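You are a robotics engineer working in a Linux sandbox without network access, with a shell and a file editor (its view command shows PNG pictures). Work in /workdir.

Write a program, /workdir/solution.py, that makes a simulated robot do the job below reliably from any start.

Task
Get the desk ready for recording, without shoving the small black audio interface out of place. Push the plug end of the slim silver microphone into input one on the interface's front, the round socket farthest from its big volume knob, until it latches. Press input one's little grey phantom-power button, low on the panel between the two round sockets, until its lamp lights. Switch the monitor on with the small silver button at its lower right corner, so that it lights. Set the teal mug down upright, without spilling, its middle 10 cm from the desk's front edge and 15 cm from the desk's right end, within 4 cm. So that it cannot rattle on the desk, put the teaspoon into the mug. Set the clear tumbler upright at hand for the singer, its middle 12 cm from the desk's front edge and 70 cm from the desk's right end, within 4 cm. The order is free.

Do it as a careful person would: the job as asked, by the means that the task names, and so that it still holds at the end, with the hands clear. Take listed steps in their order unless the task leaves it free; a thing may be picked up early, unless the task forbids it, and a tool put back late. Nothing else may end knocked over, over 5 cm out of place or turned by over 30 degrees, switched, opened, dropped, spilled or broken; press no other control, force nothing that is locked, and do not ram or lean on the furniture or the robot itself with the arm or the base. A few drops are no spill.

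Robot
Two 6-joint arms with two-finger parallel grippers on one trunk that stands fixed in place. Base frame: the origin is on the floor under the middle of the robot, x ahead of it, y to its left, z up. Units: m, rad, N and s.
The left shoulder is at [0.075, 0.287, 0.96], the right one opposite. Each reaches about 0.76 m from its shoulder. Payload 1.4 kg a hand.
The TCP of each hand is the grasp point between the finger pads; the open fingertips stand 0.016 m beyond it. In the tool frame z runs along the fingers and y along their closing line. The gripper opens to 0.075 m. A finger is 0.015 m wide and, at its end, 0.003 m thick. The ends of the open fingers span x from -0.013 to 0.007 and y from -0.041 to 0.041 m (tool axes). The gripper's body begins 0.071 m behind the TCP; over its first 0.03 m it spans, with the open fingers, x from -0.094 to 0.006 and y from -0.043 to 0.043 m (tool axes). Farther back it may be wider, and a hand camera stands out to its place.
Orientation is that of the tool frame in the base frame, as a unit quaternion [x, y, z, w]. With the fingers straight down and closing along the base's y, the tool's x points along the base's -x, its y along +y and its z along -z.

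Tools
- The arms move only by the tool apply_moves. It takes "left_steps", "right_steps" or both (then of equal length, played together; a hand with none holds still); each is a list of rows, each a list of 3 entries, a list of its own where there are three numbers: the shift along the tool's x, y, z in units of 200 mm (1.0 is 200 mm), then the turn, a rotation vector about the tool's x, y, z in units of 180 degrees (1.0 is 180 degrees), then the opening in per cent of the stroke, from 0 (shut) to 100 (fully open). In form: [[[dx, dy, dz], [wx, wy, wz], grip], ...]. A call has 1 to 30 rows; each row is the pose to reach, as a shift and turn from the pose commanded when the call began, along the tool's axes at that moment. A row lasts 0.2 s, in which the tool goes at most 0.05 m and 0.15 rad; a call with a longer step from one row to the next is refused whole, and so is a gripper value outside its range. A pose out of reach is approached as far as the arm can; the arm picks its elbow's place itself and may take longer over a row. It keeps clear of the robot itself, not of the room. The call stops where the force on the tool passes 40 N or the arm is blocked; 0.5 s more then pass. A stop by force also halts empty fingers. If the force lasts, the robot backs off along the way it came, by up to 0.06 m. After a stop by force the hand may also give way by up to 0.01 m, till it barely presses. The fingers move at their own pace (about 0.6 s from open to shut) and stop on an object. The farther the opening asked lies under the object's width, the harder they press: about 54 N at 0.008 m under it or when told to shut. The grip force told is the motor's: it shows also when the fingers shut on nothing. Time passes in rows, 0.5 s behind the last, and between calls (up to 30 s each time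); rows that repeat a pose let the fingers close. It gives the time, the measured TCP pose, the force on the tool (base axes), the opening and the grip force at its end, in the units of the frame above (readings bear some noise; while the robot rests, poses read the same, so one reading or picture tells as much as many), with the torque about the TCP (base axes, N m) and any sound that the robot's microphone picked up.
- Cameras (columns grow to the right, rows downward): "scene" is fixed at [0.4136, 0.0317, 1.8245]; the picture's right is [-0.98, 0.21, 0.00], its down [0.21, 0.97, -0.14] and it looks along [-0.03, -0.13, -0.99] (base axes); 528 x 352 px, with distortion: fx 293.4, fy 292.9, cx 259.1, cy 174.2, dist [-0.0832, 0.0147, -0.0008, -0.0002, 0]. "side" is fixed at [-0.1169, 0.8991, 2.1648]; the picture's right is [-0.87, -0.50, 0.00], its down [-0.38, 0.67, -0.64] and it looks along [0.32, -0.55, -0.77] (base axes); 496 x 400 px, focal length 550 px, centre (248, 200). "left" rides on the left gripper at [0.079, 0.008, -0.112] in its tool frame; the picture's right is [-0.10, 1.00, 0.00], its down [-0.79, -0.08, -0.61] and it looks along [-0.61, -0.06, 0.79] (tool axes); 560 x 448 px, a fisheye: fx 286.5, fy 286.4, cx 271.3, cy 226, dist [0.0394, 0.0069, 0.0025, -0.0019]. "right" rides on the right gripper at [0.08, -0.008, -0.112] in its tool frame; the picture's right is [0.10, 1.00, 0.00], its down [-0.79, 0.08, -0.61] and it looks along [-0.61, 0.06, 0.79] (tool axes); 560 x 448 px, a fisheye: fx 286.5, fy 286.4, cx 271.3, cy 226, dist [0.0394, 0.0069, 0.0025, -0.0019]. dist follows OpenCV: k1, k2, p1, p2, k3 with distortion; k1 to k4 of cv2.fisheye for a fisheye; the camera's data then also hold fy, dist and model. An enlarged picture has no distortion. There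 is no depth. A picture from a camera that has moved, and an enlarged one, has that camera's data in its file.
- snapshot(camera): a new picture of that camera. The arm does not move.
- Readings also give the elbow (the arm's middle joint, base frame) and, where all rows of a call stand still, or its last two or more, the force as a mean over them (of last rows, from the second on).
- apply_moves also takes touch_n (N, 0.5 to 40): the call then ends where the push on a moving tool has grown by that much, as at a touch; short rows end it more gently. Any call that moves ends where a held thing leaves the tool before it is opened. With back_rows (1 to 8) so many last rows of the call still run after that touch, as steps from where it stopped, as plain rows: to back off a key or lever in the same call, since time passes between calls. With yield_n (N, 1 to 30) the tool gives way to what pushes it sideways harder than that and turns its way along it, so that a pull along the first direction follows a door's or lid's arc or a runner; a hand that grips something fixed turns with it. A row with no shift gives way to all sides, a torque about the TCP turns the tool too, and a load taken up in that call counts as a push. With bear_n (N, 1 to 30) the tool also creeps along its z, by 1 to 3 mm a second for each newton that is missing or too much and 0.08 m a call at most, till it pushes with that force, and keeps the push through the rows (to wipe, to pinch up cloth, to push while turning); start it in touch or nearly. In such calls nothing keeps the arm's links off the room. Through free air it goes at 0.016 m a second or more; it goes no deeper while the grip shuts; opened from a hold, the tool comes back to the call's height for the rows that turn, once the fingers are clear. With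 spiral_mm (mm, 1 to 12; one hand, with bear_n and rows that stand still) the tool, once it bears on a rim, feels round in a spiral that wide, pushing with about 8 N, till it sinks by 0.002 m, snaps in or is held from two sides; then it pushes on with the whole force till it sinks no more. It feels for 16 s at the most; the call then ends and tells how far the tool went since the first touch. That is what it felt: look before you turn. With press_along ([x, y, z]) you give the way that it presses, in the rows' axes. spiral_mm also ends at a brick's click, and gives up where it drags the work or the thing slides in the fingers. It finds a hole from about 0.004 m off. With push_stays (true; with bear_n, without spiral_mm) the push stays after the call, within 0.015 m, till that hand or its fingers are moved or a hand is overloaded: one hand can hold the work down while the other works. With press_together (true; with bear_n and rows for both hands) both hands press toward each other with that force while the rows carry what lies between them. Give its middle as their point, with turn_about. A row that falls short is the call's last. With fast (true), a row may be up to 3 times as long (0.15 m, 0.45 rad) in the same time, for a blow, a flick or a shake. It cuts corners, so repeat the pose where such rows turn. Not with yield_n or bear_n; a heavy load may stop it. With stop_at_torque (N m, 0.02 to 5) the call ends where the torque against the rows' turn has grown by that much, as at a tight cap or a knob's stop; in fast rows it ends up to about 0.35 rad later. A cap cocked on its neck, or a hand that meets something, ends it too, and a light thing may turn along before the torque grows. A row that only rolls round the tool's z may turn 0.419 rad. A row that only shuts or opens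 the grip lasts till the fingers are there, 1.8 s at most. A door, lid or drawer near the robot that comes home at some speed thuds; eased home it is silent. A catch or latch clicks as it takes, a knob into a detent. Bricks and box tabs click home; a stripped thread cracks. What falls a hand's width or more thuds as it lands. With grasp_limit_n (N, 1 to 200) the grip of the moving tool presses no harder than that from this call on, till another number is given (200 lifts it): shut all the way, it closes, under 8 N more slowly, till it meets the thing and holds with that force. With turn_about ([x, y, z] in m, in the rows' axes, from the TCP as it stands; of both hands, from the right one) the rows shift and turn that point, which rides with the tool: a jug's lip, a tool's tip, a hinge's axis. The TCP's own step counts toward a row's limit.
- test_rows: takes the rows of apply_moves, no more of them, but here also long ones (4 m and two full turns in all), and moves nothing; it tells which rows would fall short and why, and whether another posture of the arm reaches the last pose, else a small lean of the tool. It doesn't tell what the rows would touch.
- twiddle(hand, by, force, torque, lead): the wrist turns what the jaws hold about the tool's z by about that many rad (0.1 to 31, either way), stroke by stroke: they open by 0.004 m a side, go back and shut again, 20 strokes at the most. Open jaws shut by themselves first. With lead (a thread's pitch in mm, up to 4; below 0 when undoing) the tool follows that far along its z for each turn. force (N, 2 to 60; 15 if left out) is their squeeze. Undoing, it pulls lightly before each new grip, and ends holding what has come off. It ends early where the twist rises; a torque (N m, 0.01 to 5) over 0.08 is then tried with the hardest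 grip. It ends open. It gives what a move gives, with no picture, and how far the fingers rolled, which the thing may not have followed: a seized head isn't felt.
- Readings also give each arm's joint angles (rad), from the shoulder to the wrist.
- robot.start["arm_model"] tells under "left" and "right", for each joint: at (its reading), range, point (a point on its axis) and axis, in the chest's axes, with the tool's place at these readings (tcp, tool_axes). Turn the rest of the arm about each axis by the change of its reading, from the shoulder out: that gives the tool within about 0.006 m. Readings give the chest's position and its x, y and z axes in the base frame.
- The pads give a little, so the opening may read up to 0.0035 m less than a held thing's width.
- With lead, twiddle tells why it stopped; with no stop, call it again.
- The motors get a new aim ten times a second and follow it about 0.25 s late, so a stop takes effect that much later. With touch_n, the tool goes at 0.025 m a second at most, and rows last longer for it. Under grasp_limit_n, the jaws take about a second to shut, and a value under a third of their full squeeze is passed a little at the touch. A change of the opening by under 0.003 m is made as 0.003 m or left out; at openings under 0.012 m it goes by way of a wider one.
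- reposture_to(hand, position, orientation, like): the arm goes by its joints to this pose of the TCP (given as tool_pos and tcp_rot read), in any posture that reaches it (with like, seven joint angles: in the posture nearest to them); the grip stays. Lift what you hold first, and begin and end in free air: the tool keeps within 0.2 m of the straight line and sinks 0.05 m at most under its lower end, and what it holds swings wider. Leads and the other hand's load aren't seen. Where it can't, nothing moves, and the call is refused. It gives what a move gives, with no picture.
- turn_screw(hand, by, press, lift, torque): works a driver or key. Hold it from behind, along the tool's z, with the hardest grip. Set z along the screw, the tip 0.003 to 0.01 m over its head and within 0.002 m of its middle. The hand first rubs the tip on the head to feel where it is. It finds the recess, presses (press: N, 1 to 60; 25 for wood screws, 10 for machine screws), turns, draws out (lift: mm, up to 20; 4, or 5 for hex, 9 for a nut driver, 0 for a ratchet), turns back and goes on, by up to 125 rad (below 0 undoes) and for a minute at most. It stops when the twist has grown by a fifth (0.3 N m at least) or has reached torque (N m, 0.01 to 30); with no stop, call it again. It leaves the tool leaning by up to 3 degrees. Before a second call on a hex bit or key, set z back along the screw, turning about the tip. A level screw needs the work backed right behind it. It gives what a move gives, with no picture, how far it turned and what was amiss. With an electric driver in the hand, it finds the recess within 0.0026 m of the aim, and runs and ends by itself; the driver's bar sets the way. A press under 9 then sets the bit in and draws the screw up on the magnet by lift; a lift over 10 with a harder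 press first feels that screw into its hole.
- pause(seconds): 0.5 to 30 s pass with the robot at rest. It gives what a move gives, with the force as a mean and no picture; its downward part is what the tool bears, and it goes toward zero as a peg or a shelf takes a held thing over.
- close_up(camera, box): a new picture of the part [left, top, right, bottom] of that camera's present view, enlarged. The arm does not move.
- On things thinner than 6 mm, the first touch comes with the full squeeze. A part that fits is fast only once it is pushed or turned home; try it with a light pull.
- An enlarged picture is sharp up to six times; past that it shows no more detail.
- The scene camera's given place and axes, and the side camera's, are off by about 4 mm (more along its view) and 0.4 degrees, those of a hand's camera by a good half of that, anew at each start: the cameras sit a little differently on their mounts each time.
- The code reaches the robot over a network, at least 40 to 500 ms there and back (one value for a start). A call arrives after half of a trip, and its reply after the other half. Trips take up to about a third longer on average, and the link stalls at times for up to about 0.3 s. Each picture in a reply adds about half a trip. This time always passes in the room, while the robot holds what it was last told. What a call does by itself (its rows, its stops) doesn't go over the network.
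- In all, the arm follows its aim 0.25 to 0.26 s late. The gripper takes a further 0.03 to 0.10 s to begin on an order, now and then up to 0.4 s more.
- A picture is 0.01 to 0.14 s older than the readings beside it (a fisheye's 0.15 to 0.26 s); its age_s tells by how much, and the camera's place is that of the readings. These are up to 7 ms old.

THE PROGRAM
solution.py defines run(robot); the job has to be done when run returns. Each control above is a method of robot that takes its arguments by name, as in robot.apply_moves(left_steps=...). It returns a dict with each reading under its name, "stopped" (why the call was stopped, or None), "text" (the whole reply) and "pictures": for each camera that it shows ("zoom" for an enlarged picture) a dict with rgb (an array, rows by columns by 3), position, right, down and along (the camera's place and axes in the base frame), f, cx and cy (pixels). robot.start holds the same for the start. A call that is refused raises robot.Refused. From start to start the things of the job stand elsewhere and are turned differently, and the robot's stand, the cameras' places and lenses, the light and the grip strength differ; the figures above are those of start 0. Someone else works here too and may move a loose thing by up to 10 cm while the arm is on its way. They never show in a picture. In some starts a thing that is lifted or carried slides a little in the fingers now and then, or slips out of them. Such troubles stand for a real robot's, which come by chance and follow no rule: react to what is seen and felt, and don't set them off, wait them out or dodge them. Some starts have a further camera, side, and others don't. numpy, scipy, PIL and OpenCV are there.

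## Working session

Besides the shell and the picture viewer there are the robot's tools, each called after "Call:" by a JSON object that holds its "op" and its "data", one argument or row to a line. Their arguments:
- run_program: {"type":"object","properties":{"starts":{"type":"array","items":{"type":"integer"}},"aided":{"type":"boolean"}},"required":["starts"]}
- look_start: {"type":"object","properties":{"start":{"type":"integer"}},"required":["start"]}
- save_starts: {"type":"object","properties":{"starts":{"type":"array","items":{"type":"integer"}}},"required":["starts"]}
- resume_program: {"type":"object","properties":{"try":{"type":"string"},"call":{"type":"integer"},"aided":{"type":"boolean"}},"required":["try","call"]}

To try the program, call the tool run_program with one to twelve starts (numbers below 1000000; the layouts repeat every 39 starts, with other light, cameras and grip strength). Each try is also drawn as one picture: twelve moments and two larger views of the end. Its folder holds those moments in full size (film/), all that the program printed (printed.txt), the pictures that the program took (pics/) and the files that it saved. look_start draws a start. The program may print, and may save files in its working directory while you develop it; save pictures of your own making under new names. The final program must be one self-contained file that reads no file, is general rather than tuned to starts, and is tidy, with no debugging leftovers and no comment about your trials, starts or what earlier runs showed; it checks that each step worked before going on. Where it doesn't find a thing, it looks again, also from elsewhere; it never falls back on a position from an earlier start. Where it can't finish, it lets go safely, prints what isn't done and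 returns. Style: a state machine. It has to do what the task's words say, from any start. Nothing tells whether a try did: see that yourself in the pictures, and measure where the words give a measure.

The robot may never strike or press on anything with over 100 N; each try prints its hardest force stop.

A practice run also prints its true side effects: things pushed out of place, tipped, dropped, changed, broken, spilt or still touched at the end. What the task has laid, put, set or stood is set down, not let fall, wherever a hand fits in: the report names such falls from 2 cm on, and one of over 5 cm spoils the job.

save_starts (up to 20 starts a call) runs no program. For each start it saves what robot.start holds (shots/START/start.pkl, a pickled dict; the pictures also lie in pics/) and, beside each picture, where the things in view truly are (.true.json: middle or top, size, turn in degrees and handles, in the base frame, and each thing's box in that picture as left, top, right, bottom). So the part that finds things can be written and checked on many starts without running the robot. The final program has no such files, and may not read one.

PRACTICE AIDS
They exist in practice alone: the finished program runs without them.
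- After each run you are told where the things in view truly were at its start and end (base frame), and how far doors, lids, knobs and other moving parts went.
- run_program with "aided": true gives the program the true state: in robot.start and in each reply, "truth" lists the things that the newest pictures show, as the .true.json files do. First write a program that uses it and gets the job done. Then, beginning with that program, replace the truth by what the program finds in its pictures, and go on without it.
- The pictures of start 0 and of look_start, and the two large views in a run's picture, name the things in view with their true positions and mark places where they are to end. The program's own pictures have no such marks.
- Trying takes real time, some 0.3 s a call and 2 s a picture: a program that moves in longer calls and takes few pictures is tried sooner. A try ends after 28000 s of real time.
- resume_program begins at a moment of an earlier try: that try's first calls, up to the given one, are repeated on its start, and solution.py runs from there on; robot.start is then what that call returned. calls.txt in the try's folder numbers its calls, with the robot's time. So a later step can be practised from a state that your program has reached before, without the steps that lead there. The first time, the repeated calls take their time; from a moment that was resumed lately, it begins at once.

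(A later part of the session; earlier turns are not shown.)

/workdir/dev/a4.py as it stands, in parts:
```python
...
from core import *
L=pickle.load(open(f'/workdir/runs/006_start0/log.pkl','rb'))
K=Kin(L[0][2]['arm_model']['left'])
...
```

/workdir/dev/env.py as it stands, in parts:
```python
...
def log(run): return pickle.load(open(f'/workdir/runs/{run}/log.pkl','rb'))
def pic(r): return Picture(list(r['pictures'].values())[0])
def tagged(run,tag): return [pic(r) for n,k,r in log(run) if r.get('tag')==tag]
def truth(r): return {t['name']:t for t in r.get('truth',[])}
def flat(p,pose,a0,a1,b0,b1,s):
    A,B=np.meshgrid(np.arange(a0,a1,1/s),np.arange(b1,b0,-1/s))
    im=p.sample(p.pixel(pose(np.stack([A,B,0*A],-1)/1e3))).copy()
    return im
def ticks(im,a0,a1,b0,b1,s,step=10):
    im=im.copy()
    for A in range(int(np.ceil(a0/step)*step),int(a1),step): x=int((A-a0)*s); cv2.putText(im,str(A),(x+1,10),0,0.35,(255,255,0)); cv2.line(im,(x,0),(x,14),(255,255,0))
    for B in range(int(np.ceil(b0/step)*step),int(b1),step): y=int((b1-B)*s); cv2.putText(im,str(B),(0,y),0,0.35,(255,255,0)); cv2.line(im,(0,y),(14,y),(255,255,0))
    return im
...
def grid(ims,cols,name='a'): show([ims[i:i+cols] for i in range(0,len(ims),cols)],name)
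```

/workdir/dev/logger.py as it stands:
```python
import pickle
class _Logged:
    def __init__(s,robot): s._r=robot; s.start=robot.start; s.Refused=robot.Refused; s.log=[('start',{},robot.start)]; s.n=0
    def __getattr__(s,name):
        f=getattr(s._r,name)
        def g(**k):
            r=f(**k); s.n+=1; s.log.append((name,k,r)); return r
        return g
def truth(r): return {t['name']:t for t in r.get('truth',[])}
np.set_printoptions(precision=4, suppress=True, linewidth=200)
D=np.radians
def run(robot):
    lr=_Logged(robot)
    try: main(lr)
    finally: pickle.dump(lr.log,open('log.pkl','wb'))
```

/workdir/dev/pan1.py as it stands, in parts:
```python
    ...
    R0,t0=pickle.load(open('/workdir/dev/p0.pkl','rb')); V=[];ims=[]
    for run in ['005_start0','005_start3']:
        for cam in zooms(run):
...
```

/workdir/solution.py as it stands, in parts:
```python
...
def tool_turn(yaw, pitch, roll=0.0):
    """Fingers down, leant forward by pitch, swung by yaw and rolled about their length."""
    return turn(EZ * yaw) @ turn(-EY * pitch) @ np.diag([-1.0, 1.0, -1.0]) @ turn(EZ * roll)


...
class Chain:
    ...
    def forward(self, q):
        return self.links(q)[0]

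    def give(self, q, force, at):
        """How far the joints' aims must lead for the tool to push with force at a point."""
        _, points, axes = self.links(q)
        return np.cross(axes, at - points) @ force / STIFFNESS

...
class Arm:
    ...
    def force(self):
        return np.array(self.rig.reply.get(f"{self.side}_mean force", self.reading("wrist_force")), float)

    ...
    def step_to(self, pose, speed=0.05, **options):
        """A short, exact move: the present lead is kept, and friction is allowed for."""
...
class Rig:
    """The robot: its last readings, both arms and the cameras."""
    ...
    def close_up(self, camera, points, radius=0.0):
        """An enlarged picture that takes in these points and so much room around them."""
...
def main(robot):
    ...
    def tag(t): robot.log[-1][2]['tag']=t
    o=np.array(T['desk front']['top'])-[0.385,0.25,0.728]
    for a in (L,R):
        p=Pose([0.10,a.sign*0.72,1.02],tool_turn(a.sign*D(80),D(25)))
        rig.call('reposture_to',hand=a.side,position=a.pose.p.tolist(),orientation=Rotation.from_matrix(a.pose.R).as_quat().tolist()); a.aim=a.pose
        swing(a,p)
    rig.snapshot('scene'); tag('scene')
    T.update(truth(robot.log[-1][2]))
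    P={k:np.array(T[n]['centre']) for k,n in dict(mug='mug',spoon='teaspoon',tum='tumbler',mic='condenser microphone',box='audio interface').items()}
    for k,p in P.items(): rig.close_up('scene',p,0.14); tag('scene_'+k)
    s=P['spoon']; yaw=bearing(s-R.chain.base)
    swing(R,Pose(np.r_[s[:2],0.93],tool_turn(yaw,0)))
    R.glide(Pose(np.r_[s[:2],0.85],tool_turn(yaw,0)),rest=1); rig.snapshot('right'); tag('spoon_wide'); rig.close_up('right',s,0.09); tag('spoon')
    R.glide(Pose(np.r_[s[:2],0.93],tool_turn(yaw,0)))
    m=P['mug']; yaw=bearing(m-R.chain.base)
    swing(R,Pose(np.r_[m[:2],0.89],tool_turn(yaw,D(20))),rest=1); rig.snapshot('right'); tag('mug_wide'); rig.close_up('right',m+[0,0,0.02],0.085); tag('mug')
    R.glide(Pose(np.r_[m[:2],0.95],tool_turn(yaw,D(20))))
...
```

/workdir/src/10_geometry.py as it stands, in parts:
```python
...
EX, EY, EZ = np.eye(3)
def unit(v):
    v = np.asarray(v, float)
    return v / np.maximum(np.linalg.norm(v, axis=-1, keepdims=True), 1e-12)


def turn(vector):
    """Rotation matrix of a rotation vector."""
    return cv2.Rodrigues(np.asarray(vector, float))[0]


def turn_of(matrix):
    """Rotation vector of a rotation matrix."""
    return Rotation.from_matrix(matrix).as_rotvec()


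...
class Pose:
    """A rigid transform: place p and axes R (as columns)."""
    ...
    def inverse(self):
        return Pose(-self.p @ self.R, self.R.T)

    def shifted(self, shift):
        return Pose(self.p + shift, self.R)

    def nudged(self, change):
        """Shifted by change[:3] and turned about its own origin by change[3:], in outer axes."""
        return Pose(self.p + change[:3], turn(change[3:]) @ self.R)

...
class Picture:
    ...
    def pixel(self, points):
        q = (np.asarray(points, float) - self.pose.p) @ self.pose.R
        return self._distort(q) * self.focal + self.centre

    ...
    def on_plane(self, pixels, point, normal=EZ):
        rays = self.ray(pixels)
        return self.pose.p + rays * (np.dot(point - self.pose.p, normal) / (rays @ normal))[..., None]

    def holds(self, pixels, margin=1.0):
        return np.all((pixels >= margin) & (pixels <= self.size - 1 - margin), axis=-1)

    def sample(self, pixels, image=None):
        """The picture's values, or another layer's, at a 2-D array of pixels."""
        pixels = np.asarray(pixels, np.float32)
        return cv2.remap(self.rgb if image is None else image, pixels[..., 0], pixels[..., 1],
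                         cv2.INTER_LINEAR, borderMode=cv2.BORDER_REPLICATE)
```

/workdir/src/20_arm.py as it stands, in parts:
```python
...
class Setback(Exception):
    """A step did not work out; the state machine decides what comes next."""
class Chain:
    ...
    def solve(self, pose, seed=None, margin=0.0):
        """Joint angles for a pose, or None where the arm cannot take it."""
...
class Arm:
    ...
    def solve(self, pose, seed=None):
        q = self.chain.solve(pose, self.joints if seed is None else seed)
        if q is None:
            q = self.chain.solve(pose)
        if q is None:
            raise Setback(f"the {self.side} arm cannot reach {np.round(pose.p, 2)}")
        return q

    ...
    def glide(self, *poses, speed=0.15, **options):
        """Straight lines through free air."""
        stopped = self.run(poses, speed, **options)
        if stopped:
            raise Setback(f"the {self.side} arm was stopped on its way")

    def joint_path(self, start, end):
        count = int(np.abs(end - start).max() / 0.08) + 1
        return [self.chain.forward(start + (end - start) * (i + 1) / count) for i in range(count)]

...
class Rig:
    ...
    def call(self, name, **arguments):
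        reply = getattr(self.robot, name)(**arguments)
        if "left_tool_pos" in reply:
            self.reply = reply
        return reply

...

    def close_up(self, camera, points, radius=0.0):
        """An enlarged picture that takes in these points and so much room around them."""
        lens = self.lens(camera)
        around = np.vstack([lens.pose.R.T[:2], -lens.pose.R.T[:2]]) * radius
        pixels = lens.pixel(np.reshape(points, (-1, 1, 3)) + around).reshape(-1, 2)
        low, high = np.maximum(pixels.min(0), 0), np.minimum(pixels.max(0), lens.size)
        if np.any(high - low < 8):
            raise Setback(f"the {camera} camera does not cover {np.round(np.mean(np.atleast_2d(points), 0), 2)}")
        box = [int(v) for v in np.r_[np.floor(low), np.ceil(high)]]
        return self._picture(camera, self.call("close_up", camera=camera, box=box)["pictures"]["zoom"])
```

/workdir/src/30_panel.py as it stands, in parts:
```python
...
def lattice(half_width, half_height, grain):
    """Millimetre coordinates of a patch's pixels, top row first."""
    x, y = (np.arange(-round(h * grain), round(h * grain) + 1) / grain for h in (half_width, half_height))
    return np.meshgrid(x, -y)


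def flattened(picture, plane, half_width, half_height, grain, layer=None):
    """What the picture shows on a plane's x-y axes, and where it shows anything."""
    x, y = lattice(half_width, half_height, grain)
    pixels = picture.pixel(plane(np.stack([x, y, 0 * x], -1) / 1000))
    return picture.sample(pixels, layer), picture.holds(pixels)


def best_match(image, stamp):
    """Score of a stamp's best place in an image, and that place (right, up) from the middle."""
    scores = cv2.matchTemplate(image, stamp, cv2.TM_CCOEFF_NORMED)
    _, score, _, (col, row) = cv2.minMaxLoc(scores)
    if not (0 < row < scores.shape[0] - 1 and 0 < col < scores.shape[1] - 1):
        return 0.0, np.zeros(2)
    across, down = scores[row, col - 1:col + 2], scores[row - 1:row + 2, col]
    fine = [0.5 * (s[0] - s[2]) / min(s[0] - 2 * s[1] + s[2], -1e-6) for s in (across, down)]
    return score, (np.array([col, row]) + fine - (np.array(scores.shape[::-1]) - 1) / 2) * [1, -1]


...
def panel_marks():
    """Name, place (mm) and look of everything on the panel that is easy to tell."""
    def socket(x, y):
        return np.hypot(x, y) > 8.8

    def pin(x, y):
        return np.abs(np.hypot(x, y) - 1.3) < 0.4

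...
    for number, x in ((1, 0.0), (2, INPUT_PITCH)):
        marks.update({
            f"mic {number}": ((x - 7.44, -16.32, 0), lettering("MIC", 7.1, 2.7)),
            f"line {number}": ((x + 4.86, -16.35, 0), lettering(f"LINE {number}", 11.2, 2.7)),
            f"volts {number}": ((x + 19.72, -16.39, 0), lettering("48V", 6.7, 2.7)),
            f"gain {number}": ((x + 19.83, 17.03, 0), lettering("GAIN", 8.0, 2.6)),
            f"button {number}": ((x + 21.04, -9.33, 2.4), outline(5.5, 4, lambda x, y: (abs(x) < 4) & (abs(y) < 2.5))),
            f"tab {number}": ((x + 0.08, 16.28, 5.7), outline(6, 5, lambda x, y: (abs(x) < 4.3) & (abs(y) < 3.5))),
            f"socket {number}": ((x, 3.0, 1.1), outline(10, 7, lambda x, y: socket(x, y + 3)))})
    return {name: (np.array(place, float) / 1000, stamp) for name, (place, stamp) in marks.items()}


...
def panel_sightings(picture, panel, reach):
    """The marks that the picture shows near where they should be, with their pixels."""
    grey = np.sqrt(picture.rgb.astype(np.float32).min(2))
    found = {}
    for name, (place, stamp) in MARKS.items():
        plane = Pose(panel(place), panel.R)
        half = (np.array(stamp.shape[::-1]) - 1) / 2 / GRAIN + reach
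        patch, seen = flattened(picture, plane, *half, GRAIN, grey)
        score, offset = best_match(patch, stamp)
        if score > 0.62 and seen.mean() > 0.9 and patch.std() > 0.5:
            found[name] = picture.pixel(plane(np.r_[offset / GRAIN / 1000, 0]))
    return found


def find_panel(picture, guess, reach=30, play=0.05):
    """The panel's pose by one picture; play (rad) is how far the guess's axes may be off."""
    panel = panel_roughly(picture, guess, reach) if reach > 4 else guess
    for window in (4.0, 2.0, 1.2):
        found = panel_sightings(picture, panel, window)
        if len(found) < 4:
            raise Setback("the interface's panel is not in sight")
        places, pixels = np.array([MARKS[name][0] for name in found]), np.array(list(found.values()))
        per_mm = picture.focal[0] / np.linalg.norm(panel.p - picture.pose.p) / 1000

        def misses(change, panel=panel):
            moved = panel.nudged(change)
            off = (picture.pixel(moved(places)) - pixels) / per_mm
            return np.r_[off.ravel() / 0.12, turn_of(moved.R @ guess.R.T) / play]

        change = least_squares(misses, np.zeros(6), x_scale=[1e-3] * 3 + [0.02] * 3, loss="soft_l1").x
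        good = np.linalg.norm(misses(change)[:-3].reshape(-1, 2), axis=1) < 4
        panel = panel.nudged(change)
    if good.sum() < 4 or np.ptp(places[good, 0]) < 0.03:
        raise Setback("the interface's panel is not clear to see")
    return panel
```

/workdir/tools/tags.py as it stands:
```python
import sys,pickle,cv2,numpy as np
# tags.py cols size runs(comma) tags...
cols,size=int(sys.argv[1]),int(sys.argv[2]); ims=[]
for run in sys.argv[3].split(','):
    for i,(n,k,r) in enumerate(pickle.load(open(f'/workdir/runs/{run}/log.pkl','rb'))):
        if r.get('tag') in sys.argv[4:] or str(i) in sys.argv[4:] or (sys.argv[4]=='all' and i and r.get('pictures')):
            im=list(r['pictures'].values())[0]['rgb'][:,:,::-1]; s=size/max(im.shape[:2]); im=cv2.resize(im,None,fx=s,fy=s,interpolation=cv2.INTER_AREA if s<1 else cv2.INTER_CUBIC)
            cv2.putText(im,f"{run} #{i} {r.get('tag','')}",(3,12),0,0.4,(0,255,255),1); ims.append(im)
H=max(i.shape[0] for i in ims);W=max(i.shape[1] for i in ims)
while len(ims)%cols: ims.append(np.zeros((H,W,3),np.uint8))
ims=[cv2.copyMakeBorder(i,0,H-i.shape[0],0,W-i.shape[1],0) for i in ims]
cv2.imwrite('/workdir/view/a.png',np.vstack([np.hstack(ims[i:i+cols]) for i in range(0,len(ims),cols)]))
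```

View /workdir/view/a.png

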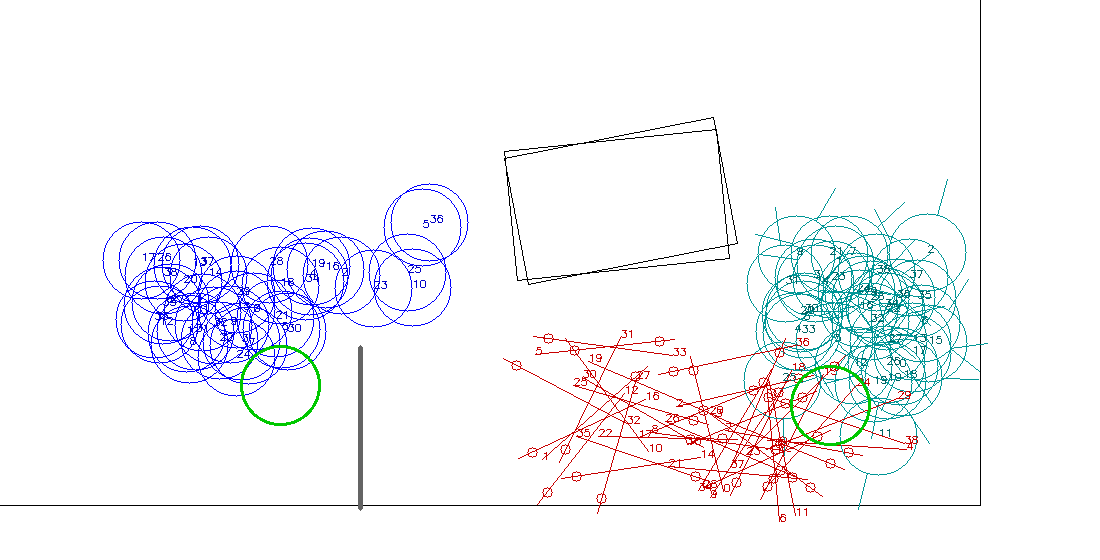

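```bash
cd /workdir && cat > dev/mon.py <<'E'
exec(open('dev/env.py').read())
ims=[]
for run in ['007_start0','007_start11']:
    Lg=log(run); T={}
    for n,k,r in Lg: T.update(truth(r))
    for k in T:
        if 'monitor' in k and 'mix' not in k or 'phantom' in k or '48' in k or 'socket' in k or 'lamp' in k: print(T[k])
    b=[T[k] for k in T if 'power' in k and 'monitor' in k][0]
    n=-unit(b['axis']); n=n*np.sign(-n[0]); a=unit(np.cross(EZ,n)); G=Pose(b['centre'],np.c_[a,np.cross(n,a),n])
    for p in tagged(run,'mon'): ims.append(ticks(flat(p,G,-60,60,-22,22,6),-60,60,-22,22,6))
grid(ims,2)
E
python dev/mon.py
```

```text
{'name': 'input one phantom power button', 'centre': [0.482, 0.003, 0.762], 'handles': [[0.48, 0.003, 0.762]], 'moves': 'slides', 'axis': [0.98, 0.1, -0.16], 'now': -0.0, 'shut_open': [0.0, 0.002]}
{'name': 'input two phantom power button', 'centre': [0.486, -0.04, 0.763], 'handles': [[0.485, -0.04, 0.763]], 'moves': 'slides', 'axis': [0.98, 0.1, -0.16], 'now': -0.0, 'shut_open': [0.0, 0.002]}
{'name': 'monitor power button', 'centre': [0.721, 0.135, 0.868], 'handles': [[0.72, 0.135, 0.868]], 'moves': 'slides', 'axis': [1.0, 0.0, 0.0], 'now': -0.0, 'shut_open': [0.0, 0.002]}
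{'name': 'monitor power button', 'centre': [0.821, 0.135, 0.868], 'handles': [[0.82, 0.135, 0.868]], 'moves': 'slides', 'axis': [1.0, 0.0, 0.0], 'now': -0.0, 'shut_open': [0.0, 0.002]}
{'name': 'input one phantom power button', 'centre': [0.582, 0.003, 0.762], 'handles': [[0.58, 0.003, 0.762]], 'moves': 'slides', 'axis': [0.98, 0.1, -0.16], 'now': -0.0, 'shut_open': [0.0, 0.002]}
{'name': 'input two phantom power button', 'centre': [0.586, -0.04, 0.763], 'handles': [[0.585, -0.04, 0.763]], 'moves': 'slides', 'axis': [0.98, 0.1, -0.16], 'now': -0.0, 'shut_open': [0.0, 0.002]}
```

View /workdir/view/a.png

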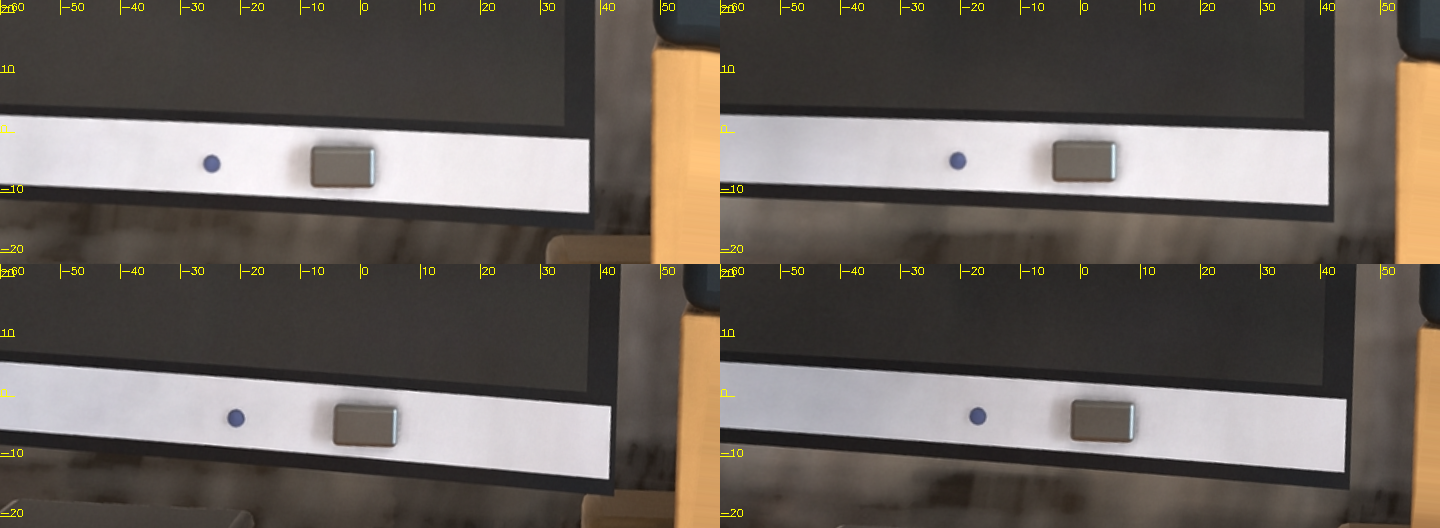

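```bash
cd /workdir && rm src/30_panel.py && cat > src/30_faces.py <<'E'


# ---------------------------------------------------------------- flat faces with controls
# A face's axes: x to the right, y up, z out of it. Its marks are given in millimetres.

GRAIN = 5.0                                       # pixels a millimetre in a mark's stamp


def lattice(half_width, half_height, grain):
    """Millimetre coordinates of a patch's pixels, top row first."""
    x, y = (np.arange(-round(h * grain), round(h * grain) + 1) / grain for h in (half_width, half_height))
    return np.meshgrid(x, -y)


def flattened(picture, plane, half_width, half_height, grain, layer=None):
    """What the picture shows on a plane's x-y axes, and where it shows anything."""
    x, y = lattice(half_width, half_height, grain)
    pixels = picture.pixel(plane(np.stack([x, y, 0 * x], -1) / 1000))
    return picture.sample(pixels, layer), picture.holds(pixels)


def best_match(image, stamp):
    """Score of a stamp's best place in an image, and that place (right, up) from the middle."""
    scores = cv2.matchTemplate(image, stamp, cv2.TM_CCOEFF_NORMED)
    _, score, _, (col, row) = cv2.minMaxLoc(scores)
    if not (0 < row < scores.shape[0] - 1 and 0 < col < scores.shape[1] - 1):
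        return 0.0, np.zeros(2)
    across, down = scores[row, col - 1:col + 2], scores[row - 1:row + 2, col]
    fine = [0.5 * (s[0] - s[2]) / min(s[0] - 2 * s[1] + s[2], -1e-6) for s in (across, down)]
    return score, (np.array([col, row]) + fine - (np.array(scores.shape[::-1]) - 1) / 2) * [1, -1]


def lettering(text, width, height):
    ink = cv2.putText(np.zeros((90, 500), np.uint8), text, (10, 60), cv2.FONT_HERSHEY_SIMPLEX, 1.5, 255, 7)
    left, top, w, h = cv2.boundingRect(ink)
    x, y = lattice(width / 2 + 1, height / 2 + 1, GRAIN)
    cols, rows = left + (w - 1) * (0.5 + x / width), top + (h - 1) * (0.5 - y / height)
    soft = cv2.GaussianBlur(ink.astype(np.float32) / 255, (0, 0), 3.0)
    return cv2.remap(soft, cols.astype(np.float32), rows.astype(np.float32), cv2.INTER_LINEAR)


def drawn(half_width, half_height, shade, grain=GRAIN):
    """A stamp from a function of x and y."""
    shape = lattice(half_width, half_height, grain)[0].shape
    x, y = ((np.arange(3 * n) - (3 * n - 1) / 2) / (3 * grain) for n in shape[::-1])
    fine = cv2.GaussianBlur(shade(*np.meshgrid(x, -y)).astype(np.float32), (0, 0), 3.0)
    return cv2.resize(fine, shape[::-1], interpolation=cv2.INTER_AREA)


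def block(x, y, width, height):
    return (np.abs(x) < width / 2) & (np.abs(y) < height / 2)


class Face:
    """Finds a flat face by its marks. Subclasses give name, marks, middle, sketch and ink."""

    SKETCH_GRAIN = 1.5

    def roughly(self, picture, guess, reach, scales):
        """Slide, spin and scale the face's sketch over the picture; the likeliest poses, best first."""
        grain, middle = self.SKETCH_GRAIN, np.array(self.middle) / 1000
        half = np.array(self.sketch.shape[::-1]) / 2 / grain + reach
        flat, seen = flattened(picture, guess.shifted(guess.R @ middle), *half, grain)
        ink = cv2.GaussianBlur(self.ink(flat).astype(np.float32) * seen, (0, 0), 1.2)
        centre, trials = (np.array(ink.shape[::-1]) - 1) / 2, []
        for spin in range(-9, 10, 3):
            for scale in scales:
                warp = cv2.getRotationMatrix2D(tuple(centre), -spin, 1 / scale)
                score, place = best_match(cv2.warpAffine(ink, warp, ink.shape[::-1]), self.sketch)
                trials.append((score, np.radians(spin), scale, *place))
        for _, spin, scale, right, up in sorted(trials, reverse=True)[:6]:
            R = guess.R @ turn(EZ * spin)
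            apparent = guess(middle) + R @ [right, up, 0] * scale / grain / 1000
            yield Pose(picture.pose.p + (apparent - picture.pose.p) / scale - R @ middle, R)

    def sightings(self, picture, pose, reach):
        """The marks that the picture shows near where they should be, with their pixels."""
        grey = np.sqrt(picture.rgb.min(2).astype(np.float32))
        found = {}
        for name, (place, stamp) in self.marks.items():
            plane = Pose(pose(np.array(place) / 1000), pose.R)
            half = (np.array(stamp.shape[::-1]) - 1) / 2 / GRAIN + reach
            patch, seen = flattened(picture, plane, *half, GRAIN, grey)
            score, offset = best_match(patch, stamp)
            if score > 0.62 and seen.mean() > 0.9 and patch.std() > 0.4:
                found[name] = picture.pixel(plane(np.r_[offset / GRAIN / 1000, 0]))
        return found

    def exactly(self, picture, pose, axes, play):
        """Refine a pose that is good to a few millimetres; None if the marks do not bear it out."""
        for reach in (4.0, 2.0, 1.2):
            found = self.sightings(picture, pose, reach)
            if len(found) < 4:
                return None
            places = np.array([self.marks[name][0] for name in found]) / 1000
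            pixels = np.array(list(found.values()))
            per_mm = picture.focal[0] / np.linalg.norm(pose.p - picture.pose.p) / 1000

            def misses(change):
                moved = pose.nudged(change)
                off = (picture.pixel(moved(places)) - pixels) / max(0.1 * per_mm, 0.3)
                return np.r_[off.ravel(), turn_of(moved.R @ axes.T) / play]

            change = least_squares(misses, np.zeros(6), x_scale=[1e-3] * 3 + [0.02] * 3, loss="soft_l1").x
            good = np.linalg.norm(misses(change)[:-3].reshape(-1, 2), axis=1) < 4
            pose = pose.nudged(change)
        return pose if good.sum() >= 4 and np.ptp(places[good, 0]) > 0.03 else None

    def find(self, picture, guess, reach=25, spread=0.15, play=0.05):
        """The face's pose; the guess may be off by reach (mm), spread (of its distance) and play (rad)."""
        scales = np.exp(np.linspace(-spread, spread, 2 * int(np.ceil(spread / 0.07)) + 1))
        for rough in self.roughly(picture, guess, reach, scales):
            pose = self.exactly(picture, rough, guess.R, play)
            if pose is not None:
                return pose
        raise Setback(f"{self.name} is not in sight")


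class Panel(Face):
    """The interface's front. The origin is the middle of socket one."""

    name = "the interface's panel"
    middle = (40, 0, 0)
    button = np.array([0.0210, -0.0093, 0.0024])
    rim = np.array([0.0, 0.0, 0.0011])

    def __init__(self):
        self.marks = {"maker": ((83.78, -13.73, 0), lettering("Ampelvo", 18.0, 4.0)),
                      "mix": ((82.83, -4.28, 0), lettering("MIX", 6.6, 2.6))}
        for number, a in ((1, 0.0), (2, 43.0)):
            self.marks.update({
                f"mic {number}": ((a - 7.44, -16.32, 0), lettering("MIC", 7.1, 2.7)),
                f"line {number}": ((a + 4.86, -16.35, 0), lettering(f"LINE {number}", 11.2, 2.7)),
                f"volts {number}": ((a + 19.72, -16.39, 0), lettering("48V", 6.7, 2.7)),
                f"gain {number}": ((a + 19.83, 17.03, 0), lettering("GAIN", 8.0, 2.6)),
                f"button {number}": ((a + 21.04, -9.33, 2.4), drawn(5.5, 4, lambda x, y: block(x, y, 8, 5))),
                f"tab {number}": ((a + 0.08, 16.28, 5.7), drawn(6, 5, lambda x, y: block(x, y, 8.6, 7))),
                f"socket {number}": ((a, 3.0, 1.1), drawn(10, 7, lambda x, y: np.hypot(x, y + 3) > 8.8))})
        self.sketch = drawn(60, 21, self.print_at, self.SKETCH_GRAIN)

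    def print_at(self, x, y):
        flat = [(place, np.array(stamp.shape[::-1]) / GRAIN - 2.5) for place, stamp in self.marks.values()
                if place[2] == 0 or place[2] == 1000 * self.button[2]]
        return sum(block(x + self.middle[0] - place[0], y - place[1], *size) for place, size in flat)

    @staticmethod
    def ink(flat):
        return cv2.morphologyEx(flat.min(2), cv2.MORPH_TOPHAT, np.ones((11, 11), np.uint8))


class Bezel(Face):
    """The right end of the monitor's pale lower rim. The origin is the foot of its button."""

    name = "the monitor's button"
    middle = (5, 0, 0)
    button = np.array([0.0, 0.0, 0.0024])
    lamp = np.array([-0.020, 0.0, 0.0])

    def __init__(self):
        self.marks = {"button": ((0, 0, 1.8), drawn(7.5, 5, lambda x, y: ~block(x, y, 10.4, 6.8))),
                      "lamp": ((-20, 0, 0.3), drawn(3.5, 3.5, lambda x, y: np.hypot(x, y) > 1.5)),
                      "upper corner": ((42.5, 6, 0), drawn(2, 2, lambda x, y: (x < 0) & (y < 0))),
                      "lower corner": ((42.5, -6, 0), drawn(2, 2, lambda x, y: (x < 0) & (y > 0)))}
        self.sketch = drawn(44, 12, self.shade_at, self.SKETCH_GRAIN)

    def shade_at(self, x, y):
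        x = x + self.middle[0]
        return ((x < 42.5) & (np.abs(y) < 6)) - 0.8 * block(x, y, 11, 7) - 0.8 * (np.hypot(x + 20, y) < 1.5)

    @staticmethod
    def ink(flat):
        return flat.min(2)


PANEL, BEZEL = Panel(), Bezel()
E
cat >> dev/logger.py <<'E'
def true_panel(T):
    g=T['input one gain knob']; n=-unit(g['axis']); a=unit(np.cross(EZ,n)); R=np.c_[a,np.cross(n,a),n]
    return Pose(np.array(g['pivot'])-R@[0.021,0.0075,0.0],R)
def true_bezel(T):
    o=np.array(T['desk front']['top'])-[0.385,0.25,0.728]
    return Pose(o+[0.722,0.135,0.868],np.c_[-EY,EZ,-EX])
def swing(arm,pose,**k):
    arm.glide(*arm.joint_path(arm.solve(arm.aim),arm.solve(pose)),speed=0.22,**k)
def resync(rig):
    for a in (rig.left,rig.right):
        rig.call('reposture_to',hand=a.side,position=a.pose.p.tolist(),orientation=Rotation.from_matrix(a.pose.R).as_quat().tolist()); a.aim=a.pose
E
sed -n '/^def true_panel/,/^def swing/p' dev/logger.py | head -n -1 >> dev/env.py
cat > dev/pt.py <<'E'
exec(open('dev/env.py').read())
for run in ['005_start3','006_start0','007_start0','007_start11']:
    Lg=log(run); T=truth(Lg[0][2]); 
    for n,k,r in Lg: T.update({k:v for k,v in truth(r).items() if k not in T})
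    for F,g in ((PANEL,true_panel(T)),(BEZEL,true_bezel(T))):
      for i,(n,k,r) in enumerate(Lg):
        if n=='close_up' and k['camera']=='left':
            p=pic(r)
            if p.holds(p.pixel(g.p)) and np.linalg.norm(g.p-p.pose.p)<0.29 and (g.p-p.pose.p)@g.R[:,2]<-0.1:
                t=time.time()
                try: P=F.find(p,g)
                except Setback as e: print(run,i,e); continue
                f=F.sightings(p,P,1.2)
                print(run,i,((P.p-g.p)*1e3).round(1),np.degrees(turn_of(P.R@g.R.T)).round(1),len(f),round(time.time()-t,2), *([(P.inverse()(p.on_plane(v,P(np.array(F.marks[k][0])/1e3),P.R[:,2]))*1e3).round(2)[:2] for k,v in f.items()] if F is BEZEL else []))
E
python dev/pt.py
```

```text
005_start3 5 [-2.4 -8.8  2.8] [-3.8 -1.5  1.2] 15 0.17
005_start3 8 [-3.8 -8.3  1.4] [-4.1 -1.3  1.3] 13 0.17
005_start3 11 [ 0.5 -6.3  5.6] [-3.8 -1.5  1.3] 11 0.17
005_start3 14 [-3.3 -9.3  0.5] [-3.9 -1.5  1.2] 16 0.17
005_start3 17 [ 1.  -7.3  2. ] [-3.4 -1.5  1.7] 14 0.16
005_start3 20 [-2.8 -9.   4.9] [-4.3 -1.5  1. ] 16 0.16
005_start3 23 [-1.5 -4.   0.3] [-2.9 -1.1  1.9] 16 0.17
005_start3 26 [-1.6 -9.   2.9] [-3.8 -1.4  1.3] 16 0.16
005_start3 29 [ 0.  -6.2  3.9] [-3.7 -1.6  1.7] 15 0.16
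005_start3 32 [-2.2 -8.4  2.8] [-3.8 -1.5  1.2] 15 0.16
006_start0 95 [ 2.2  1.9 -1.3] [-1.1  0.7 -0.1] 6 0.16
007_start0 39 [ 1.1 -0.1 -4.6] [-1.1  0.7  0.1] 15 0.16
007_start0 31 [-14.3   2.9  -2.7] [ 3.4 15.2 15.9] 4 0.08 [0.08 0.25] [-20.05  -0.07] [42.49  5.91] [42.5  -5.96]
007_start0 34 the monitor's button is not in sight
007_start11 39 [ 3.  -3.6 -7.1] [ 0.   0.4 -1.3] 15 0.16
007_start11 31 [-11.1  -0.7  -2.6] [ 5.  16.3 15. ] 4 0.08 [0.06 0.21] [-20.05  -0.07] [42.49  5.93] [42.5  -5.97]
007_start11 34 the monitor's button is not in sight
```

```bash
cd /workdir && cat > dev/e5.py <<'E'
TIP=np.array([0,0,0.016])
def main(robot):
    rig=Rig(robot); T=truth(robot.start); L,R=rig.left,rig.right
    def tag(t): robot.log[-1][2]['tag']=t
    resync(rig)
    swing(R,Pose([0.10,-0.72,1.02],tool_turn(-D(80),D(25))))
    P=true_panel(T); B=true_bezel(T)
    L.opening=0
    # monitor views
    for back,yaw,pitch,roll,dy,dz in ((0.13,-14,80,-90,0,0.02),(0.08,-25,70,-90,0.01,0.0),(0.08,0,70,-90,0.02,0.02),(0.06,-14,80,-90,0.02,0),(0.03,-14,80,-90,0.0,0),(0.05,-5,70,-45,0.02,0.0),(0.05,-10,60,0,0.0,0.02)):
        Rm=tool_turn(D(yaw),D(pitch),D(roll)); p=Pose(B.p-Rm@[0,0,0.016+back]+[0,dy,dz],Rm)
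        if back>0.1: swing(L,p.shifted([-0.02,0,0.04]))
        L.glide(p,rest=1); rig.close_up('left',B.p+[0,-0.005,0],0.06); tag('mon')
    L.glide(p.shifted([-0.12,0,0.06]))
    Rm=tool_turn(D(-12),D(68),D(-85)); n=P.R[:,2]
    at=lambda P,gap: Pose(P(PANEL.button+[0,0,gap])-Rm@TIP,Rm)
    swing(L,at(P,0.04).shifted([0,0,0.13])); L.glide(at(P,0.04).shifted([0,0,0.01]),rest=1)
    for gap in (0.025,0.012,0.005):
        pic=rig.close_up('left',P([0.04,0,0]),0.06); tag('48'); P=PANEL.find(pic,P)
        print('tip',(P.inverse()(L.pose(TIP))-PANEL.button)*1e3,L.force)
        L.step_to(at(P,gap),rest=1)
    a0=L.aim; q=L.joints; qa=L.solve(a0); dq=L.solve(L.pose.shifted(-0.007*P.R[:,2]))-q
    for f in (0,2,4,6,8,10,5,0,-6):
        aim=L.chain.forward(qa+dq+L.chain.give(q,-f*P.R[:,2],L.pose(TIP)))
        st=L.run([aim],0.03,rest=2); txt=rig.reply['text']
        pic=rig.close_up('left',P([0.04,0,0]),0.06); tag('48p'); Q=PANEL.find(pic,P); t=truth(robot.log[-1][2])
        print(f,st,'tip',((Q.inverse()(L.pose(TIP))-PANEL.button)*1e3).round(1),'read',((P.inverse()(L.pose(TIP))-PANEL.button)*1e3).round(1),L.force@P.R,t.get('input one phantom power button',{}).get('now'),t.get('audio interface',{}).get('centre'),[l for l in txt.split('\n') if 'sound' in l or 'hear' in l])
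    L.glide(at(P,0.04),rest=1); rig.close_up('left',P([0.04,0,0]),0.06); tag('48p')
E
cat src/*.py dev/logger.py dev/e5.py > solution.py
```

```text
(no output)
```

Call:
{"op": "run_program", "data": {
  "starts": [0],
  "aided": true
}}

```text
start 0: the program ran to its end; ended at 65 s after 47 calls; force stops 0; side effects: none; picture: runs/008_start0/film.png
truly, at the start (base frame, m): audio interface middle [0.555, -0.057, 0.761], turned -84.0 degrees; mug middle [0.394, -0.339, 0.775], turned 103.0 degrees; desk front top [0.385, 0.25, 0.728], turned -90.0 degrees; teaspoon middle [0.336, -0.147, 0.735], turned 14.0 degrees; tumbler middle [0.449, 0.307, 0.774], turned -91.0 degrees; condenser microphone middle [0.332, 0.2, 0.738], turned -90.0 degrees; input one gain knob middle [0.48, 0.003, 0.78], turned to 0.0 degrees (shut 0.0, open 270.0); input two gain knob middle [0.484, -0.04, 0.781], turned to 0.0 degrees (shut 0.0, open 270.0); monitor mix knob middle [0.487, -0.059, 0.78], turned to 135.0 degrees (shut 0.0, open 270.0); main volume knob middle [0.492, -0.129, 0.776], turned to 45.0 degrees (shut 0.0, open 270.0); memory card middle [0.546, 0.182, 0.729], turned -78.0 degrees; headphone volume knob middle [0.497, -0.158, 0.783], turned to 0.0 degrees (shut 0.0, open 270.0); headphone plug middle [0.502, -0.158, 0.755], turned -84.0 degrees
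truly, at the end (base frame, m): audio interface middle [0.56, -0.046, 0.751], turned -90.0 degrees; input one phantom power button middle [0.494, 0.021, 0.741], slid to -0.0 (shut 0.0, open 0.002); monitor power button middle [0.721, 0.135, 0.868], slid to -0.0 (shut 0.0, open 0.002); mug middle [0.394, -0.339, 0.775], turned 103.0 degrees; desk front top [0.385, 0.25, 0.728], turned -90.0 degrees; teaspoon middle [0.336, -0.147, 0.735], turned 14.0 degrees; tumbler middle [0.449, 0.307, 0.774], turned -91.0 degrees; input two release tab middle [0.49, -0.001, 0.767], turned to -0.0 degrees (shut 0.0, open 30.0); input one gain knob middle [0.489, 0.021, 0.759], turned to 7.8 degrees (shut 0.0, open 270.0); input two gain knob middle [0.489, -0.022, 0.76], turned to 0.0 degrees (shut 0.0, open 270.0); input two phantom power button middle [0.494, -0.022, 0.742], slid to -0.0 (shut 0.0, open 0.002); monitor mix knob middle [0.489, -0.041, 0.759], turned to 135.0 degrees (shut 0.0, open 270.0); main volume knob middle [0.488, -0.112, 0.754], turned to 45.0 degrees (shut 0.0, open 270.0); headphone volume knob middle [0.488, -0.141, 0.762], turned to 0.0 degrees (shut 0.0, open 270.0); headphone plug middle [0.499, -0.151, 0.742], turned -89.0 degrees; condenser microphone middle [0.332, 0.2, 0.738], turned -90.0 degrees
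truly, parts that move: input one gain knob turns from 0 (shut) to 270 (open) degrees: 0 at the start, 0 to 8.4 on the way, 7.8 at the end; input two gain knob turns from 0 (shut) to 270 (open) degrees: 0 at the start, 0 to 0 on the way, 0 at the end; monitor mix knob turns from 0 (shut) to 270 (open) degrees: 135 at the start, 135 to 135 on the way, 135 at the end; main volume knob turns from 0 (shut) to 270 (open) degrees: 45 at the start, 45 to 45 on the way, 45 at the end; headphone volume knob turns from 0 (shut) to 270 (open) degrees: 0 at the start, 0 to 0 on the way, 0 at the end; enter key slides from 0 (shut) to 2 (open) mm: -0 at the start, -0 to -0 on the way, -0 at the end; keypad plus key slides from 0 (shut) to 2 (open) mm: -0 at the start, -0 to -0 on the way, -0 at the end; keypad point key slides from 0 (shut) to 2 (open) mm: -0 at the start, -0 to -0 on the way, -0 at the end
tip [-0.8683 14.4679 43.7962] [-0.2  0.5  3.9]
tip [ 1.5776  0.5792 25.5296] [-0.4 -0.6  3.8]
tip [-0.9356  0.004  12.1078] [-2.6  0.7  2.5]
0 None tip [-0.5  1.6  1.1] read [ 0.6 -1.7  0.7] [-1.1294  2.7739  3.558 ] 0.0006 [0.556, -0.057, 0.76] []
2 None tip [0.4 4.  1.3] read [-4.7 -2.7 -4.3] [-1.2229  2.1826  2.7885] 0.0001 [0.557, -0.054, 0.758] ['heard: click']
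4 None tip [1.  7.6 2.4] read [-12.6 -10.   -8.2] [-0.86    0.2172  1.5893] -0.0 [0.557, -0.048, 0.752] []
6 None tip [1.  7.3 2.5] read [-13.6 -10.2  -9.1] [ 0.1891 -0.2668  2.3639] -0.0 [0.557, -0.048, 0.752] []
8 None tip [-0.5  7.5  2.7] read [-19.2  -8.7 -14.7] [-0.3137 -1.8757  1.9812] -0.0 [0.56, -0.046, 0.751] []
10 None tip [-0.7  8.1  2.5] read [-20.2  -8.3 -15.6] [-0.071  -0.3115  2.9199] -0.0 [0.56, -0.046, 0.751] []
5 None tip [-0.4  7.8  2.2] read [-16.8  -9.3 -13.3] [-0.3225 -2.0524 -0.5339] -0.0 [0.56, -0.046, 0.751] []
0 None tip [10.8  9.1  8.7] read [-4.9 -9.9 -4. ] [ 0.5717 -0.0791 -1.0854] -0.0 [0.56, -0.046, 0.751] []
-6 None tip [29.2  4.1 26.3] read [ 11.3 -18.4  14.1] [ 0.128   0.7415 -0.2931] None [0.56, -0.046, 0.751] []
```

```bash
cd /workdir && python tools/tags.py 4 370 008_start0 48 48p
```

```text
(no output)
```

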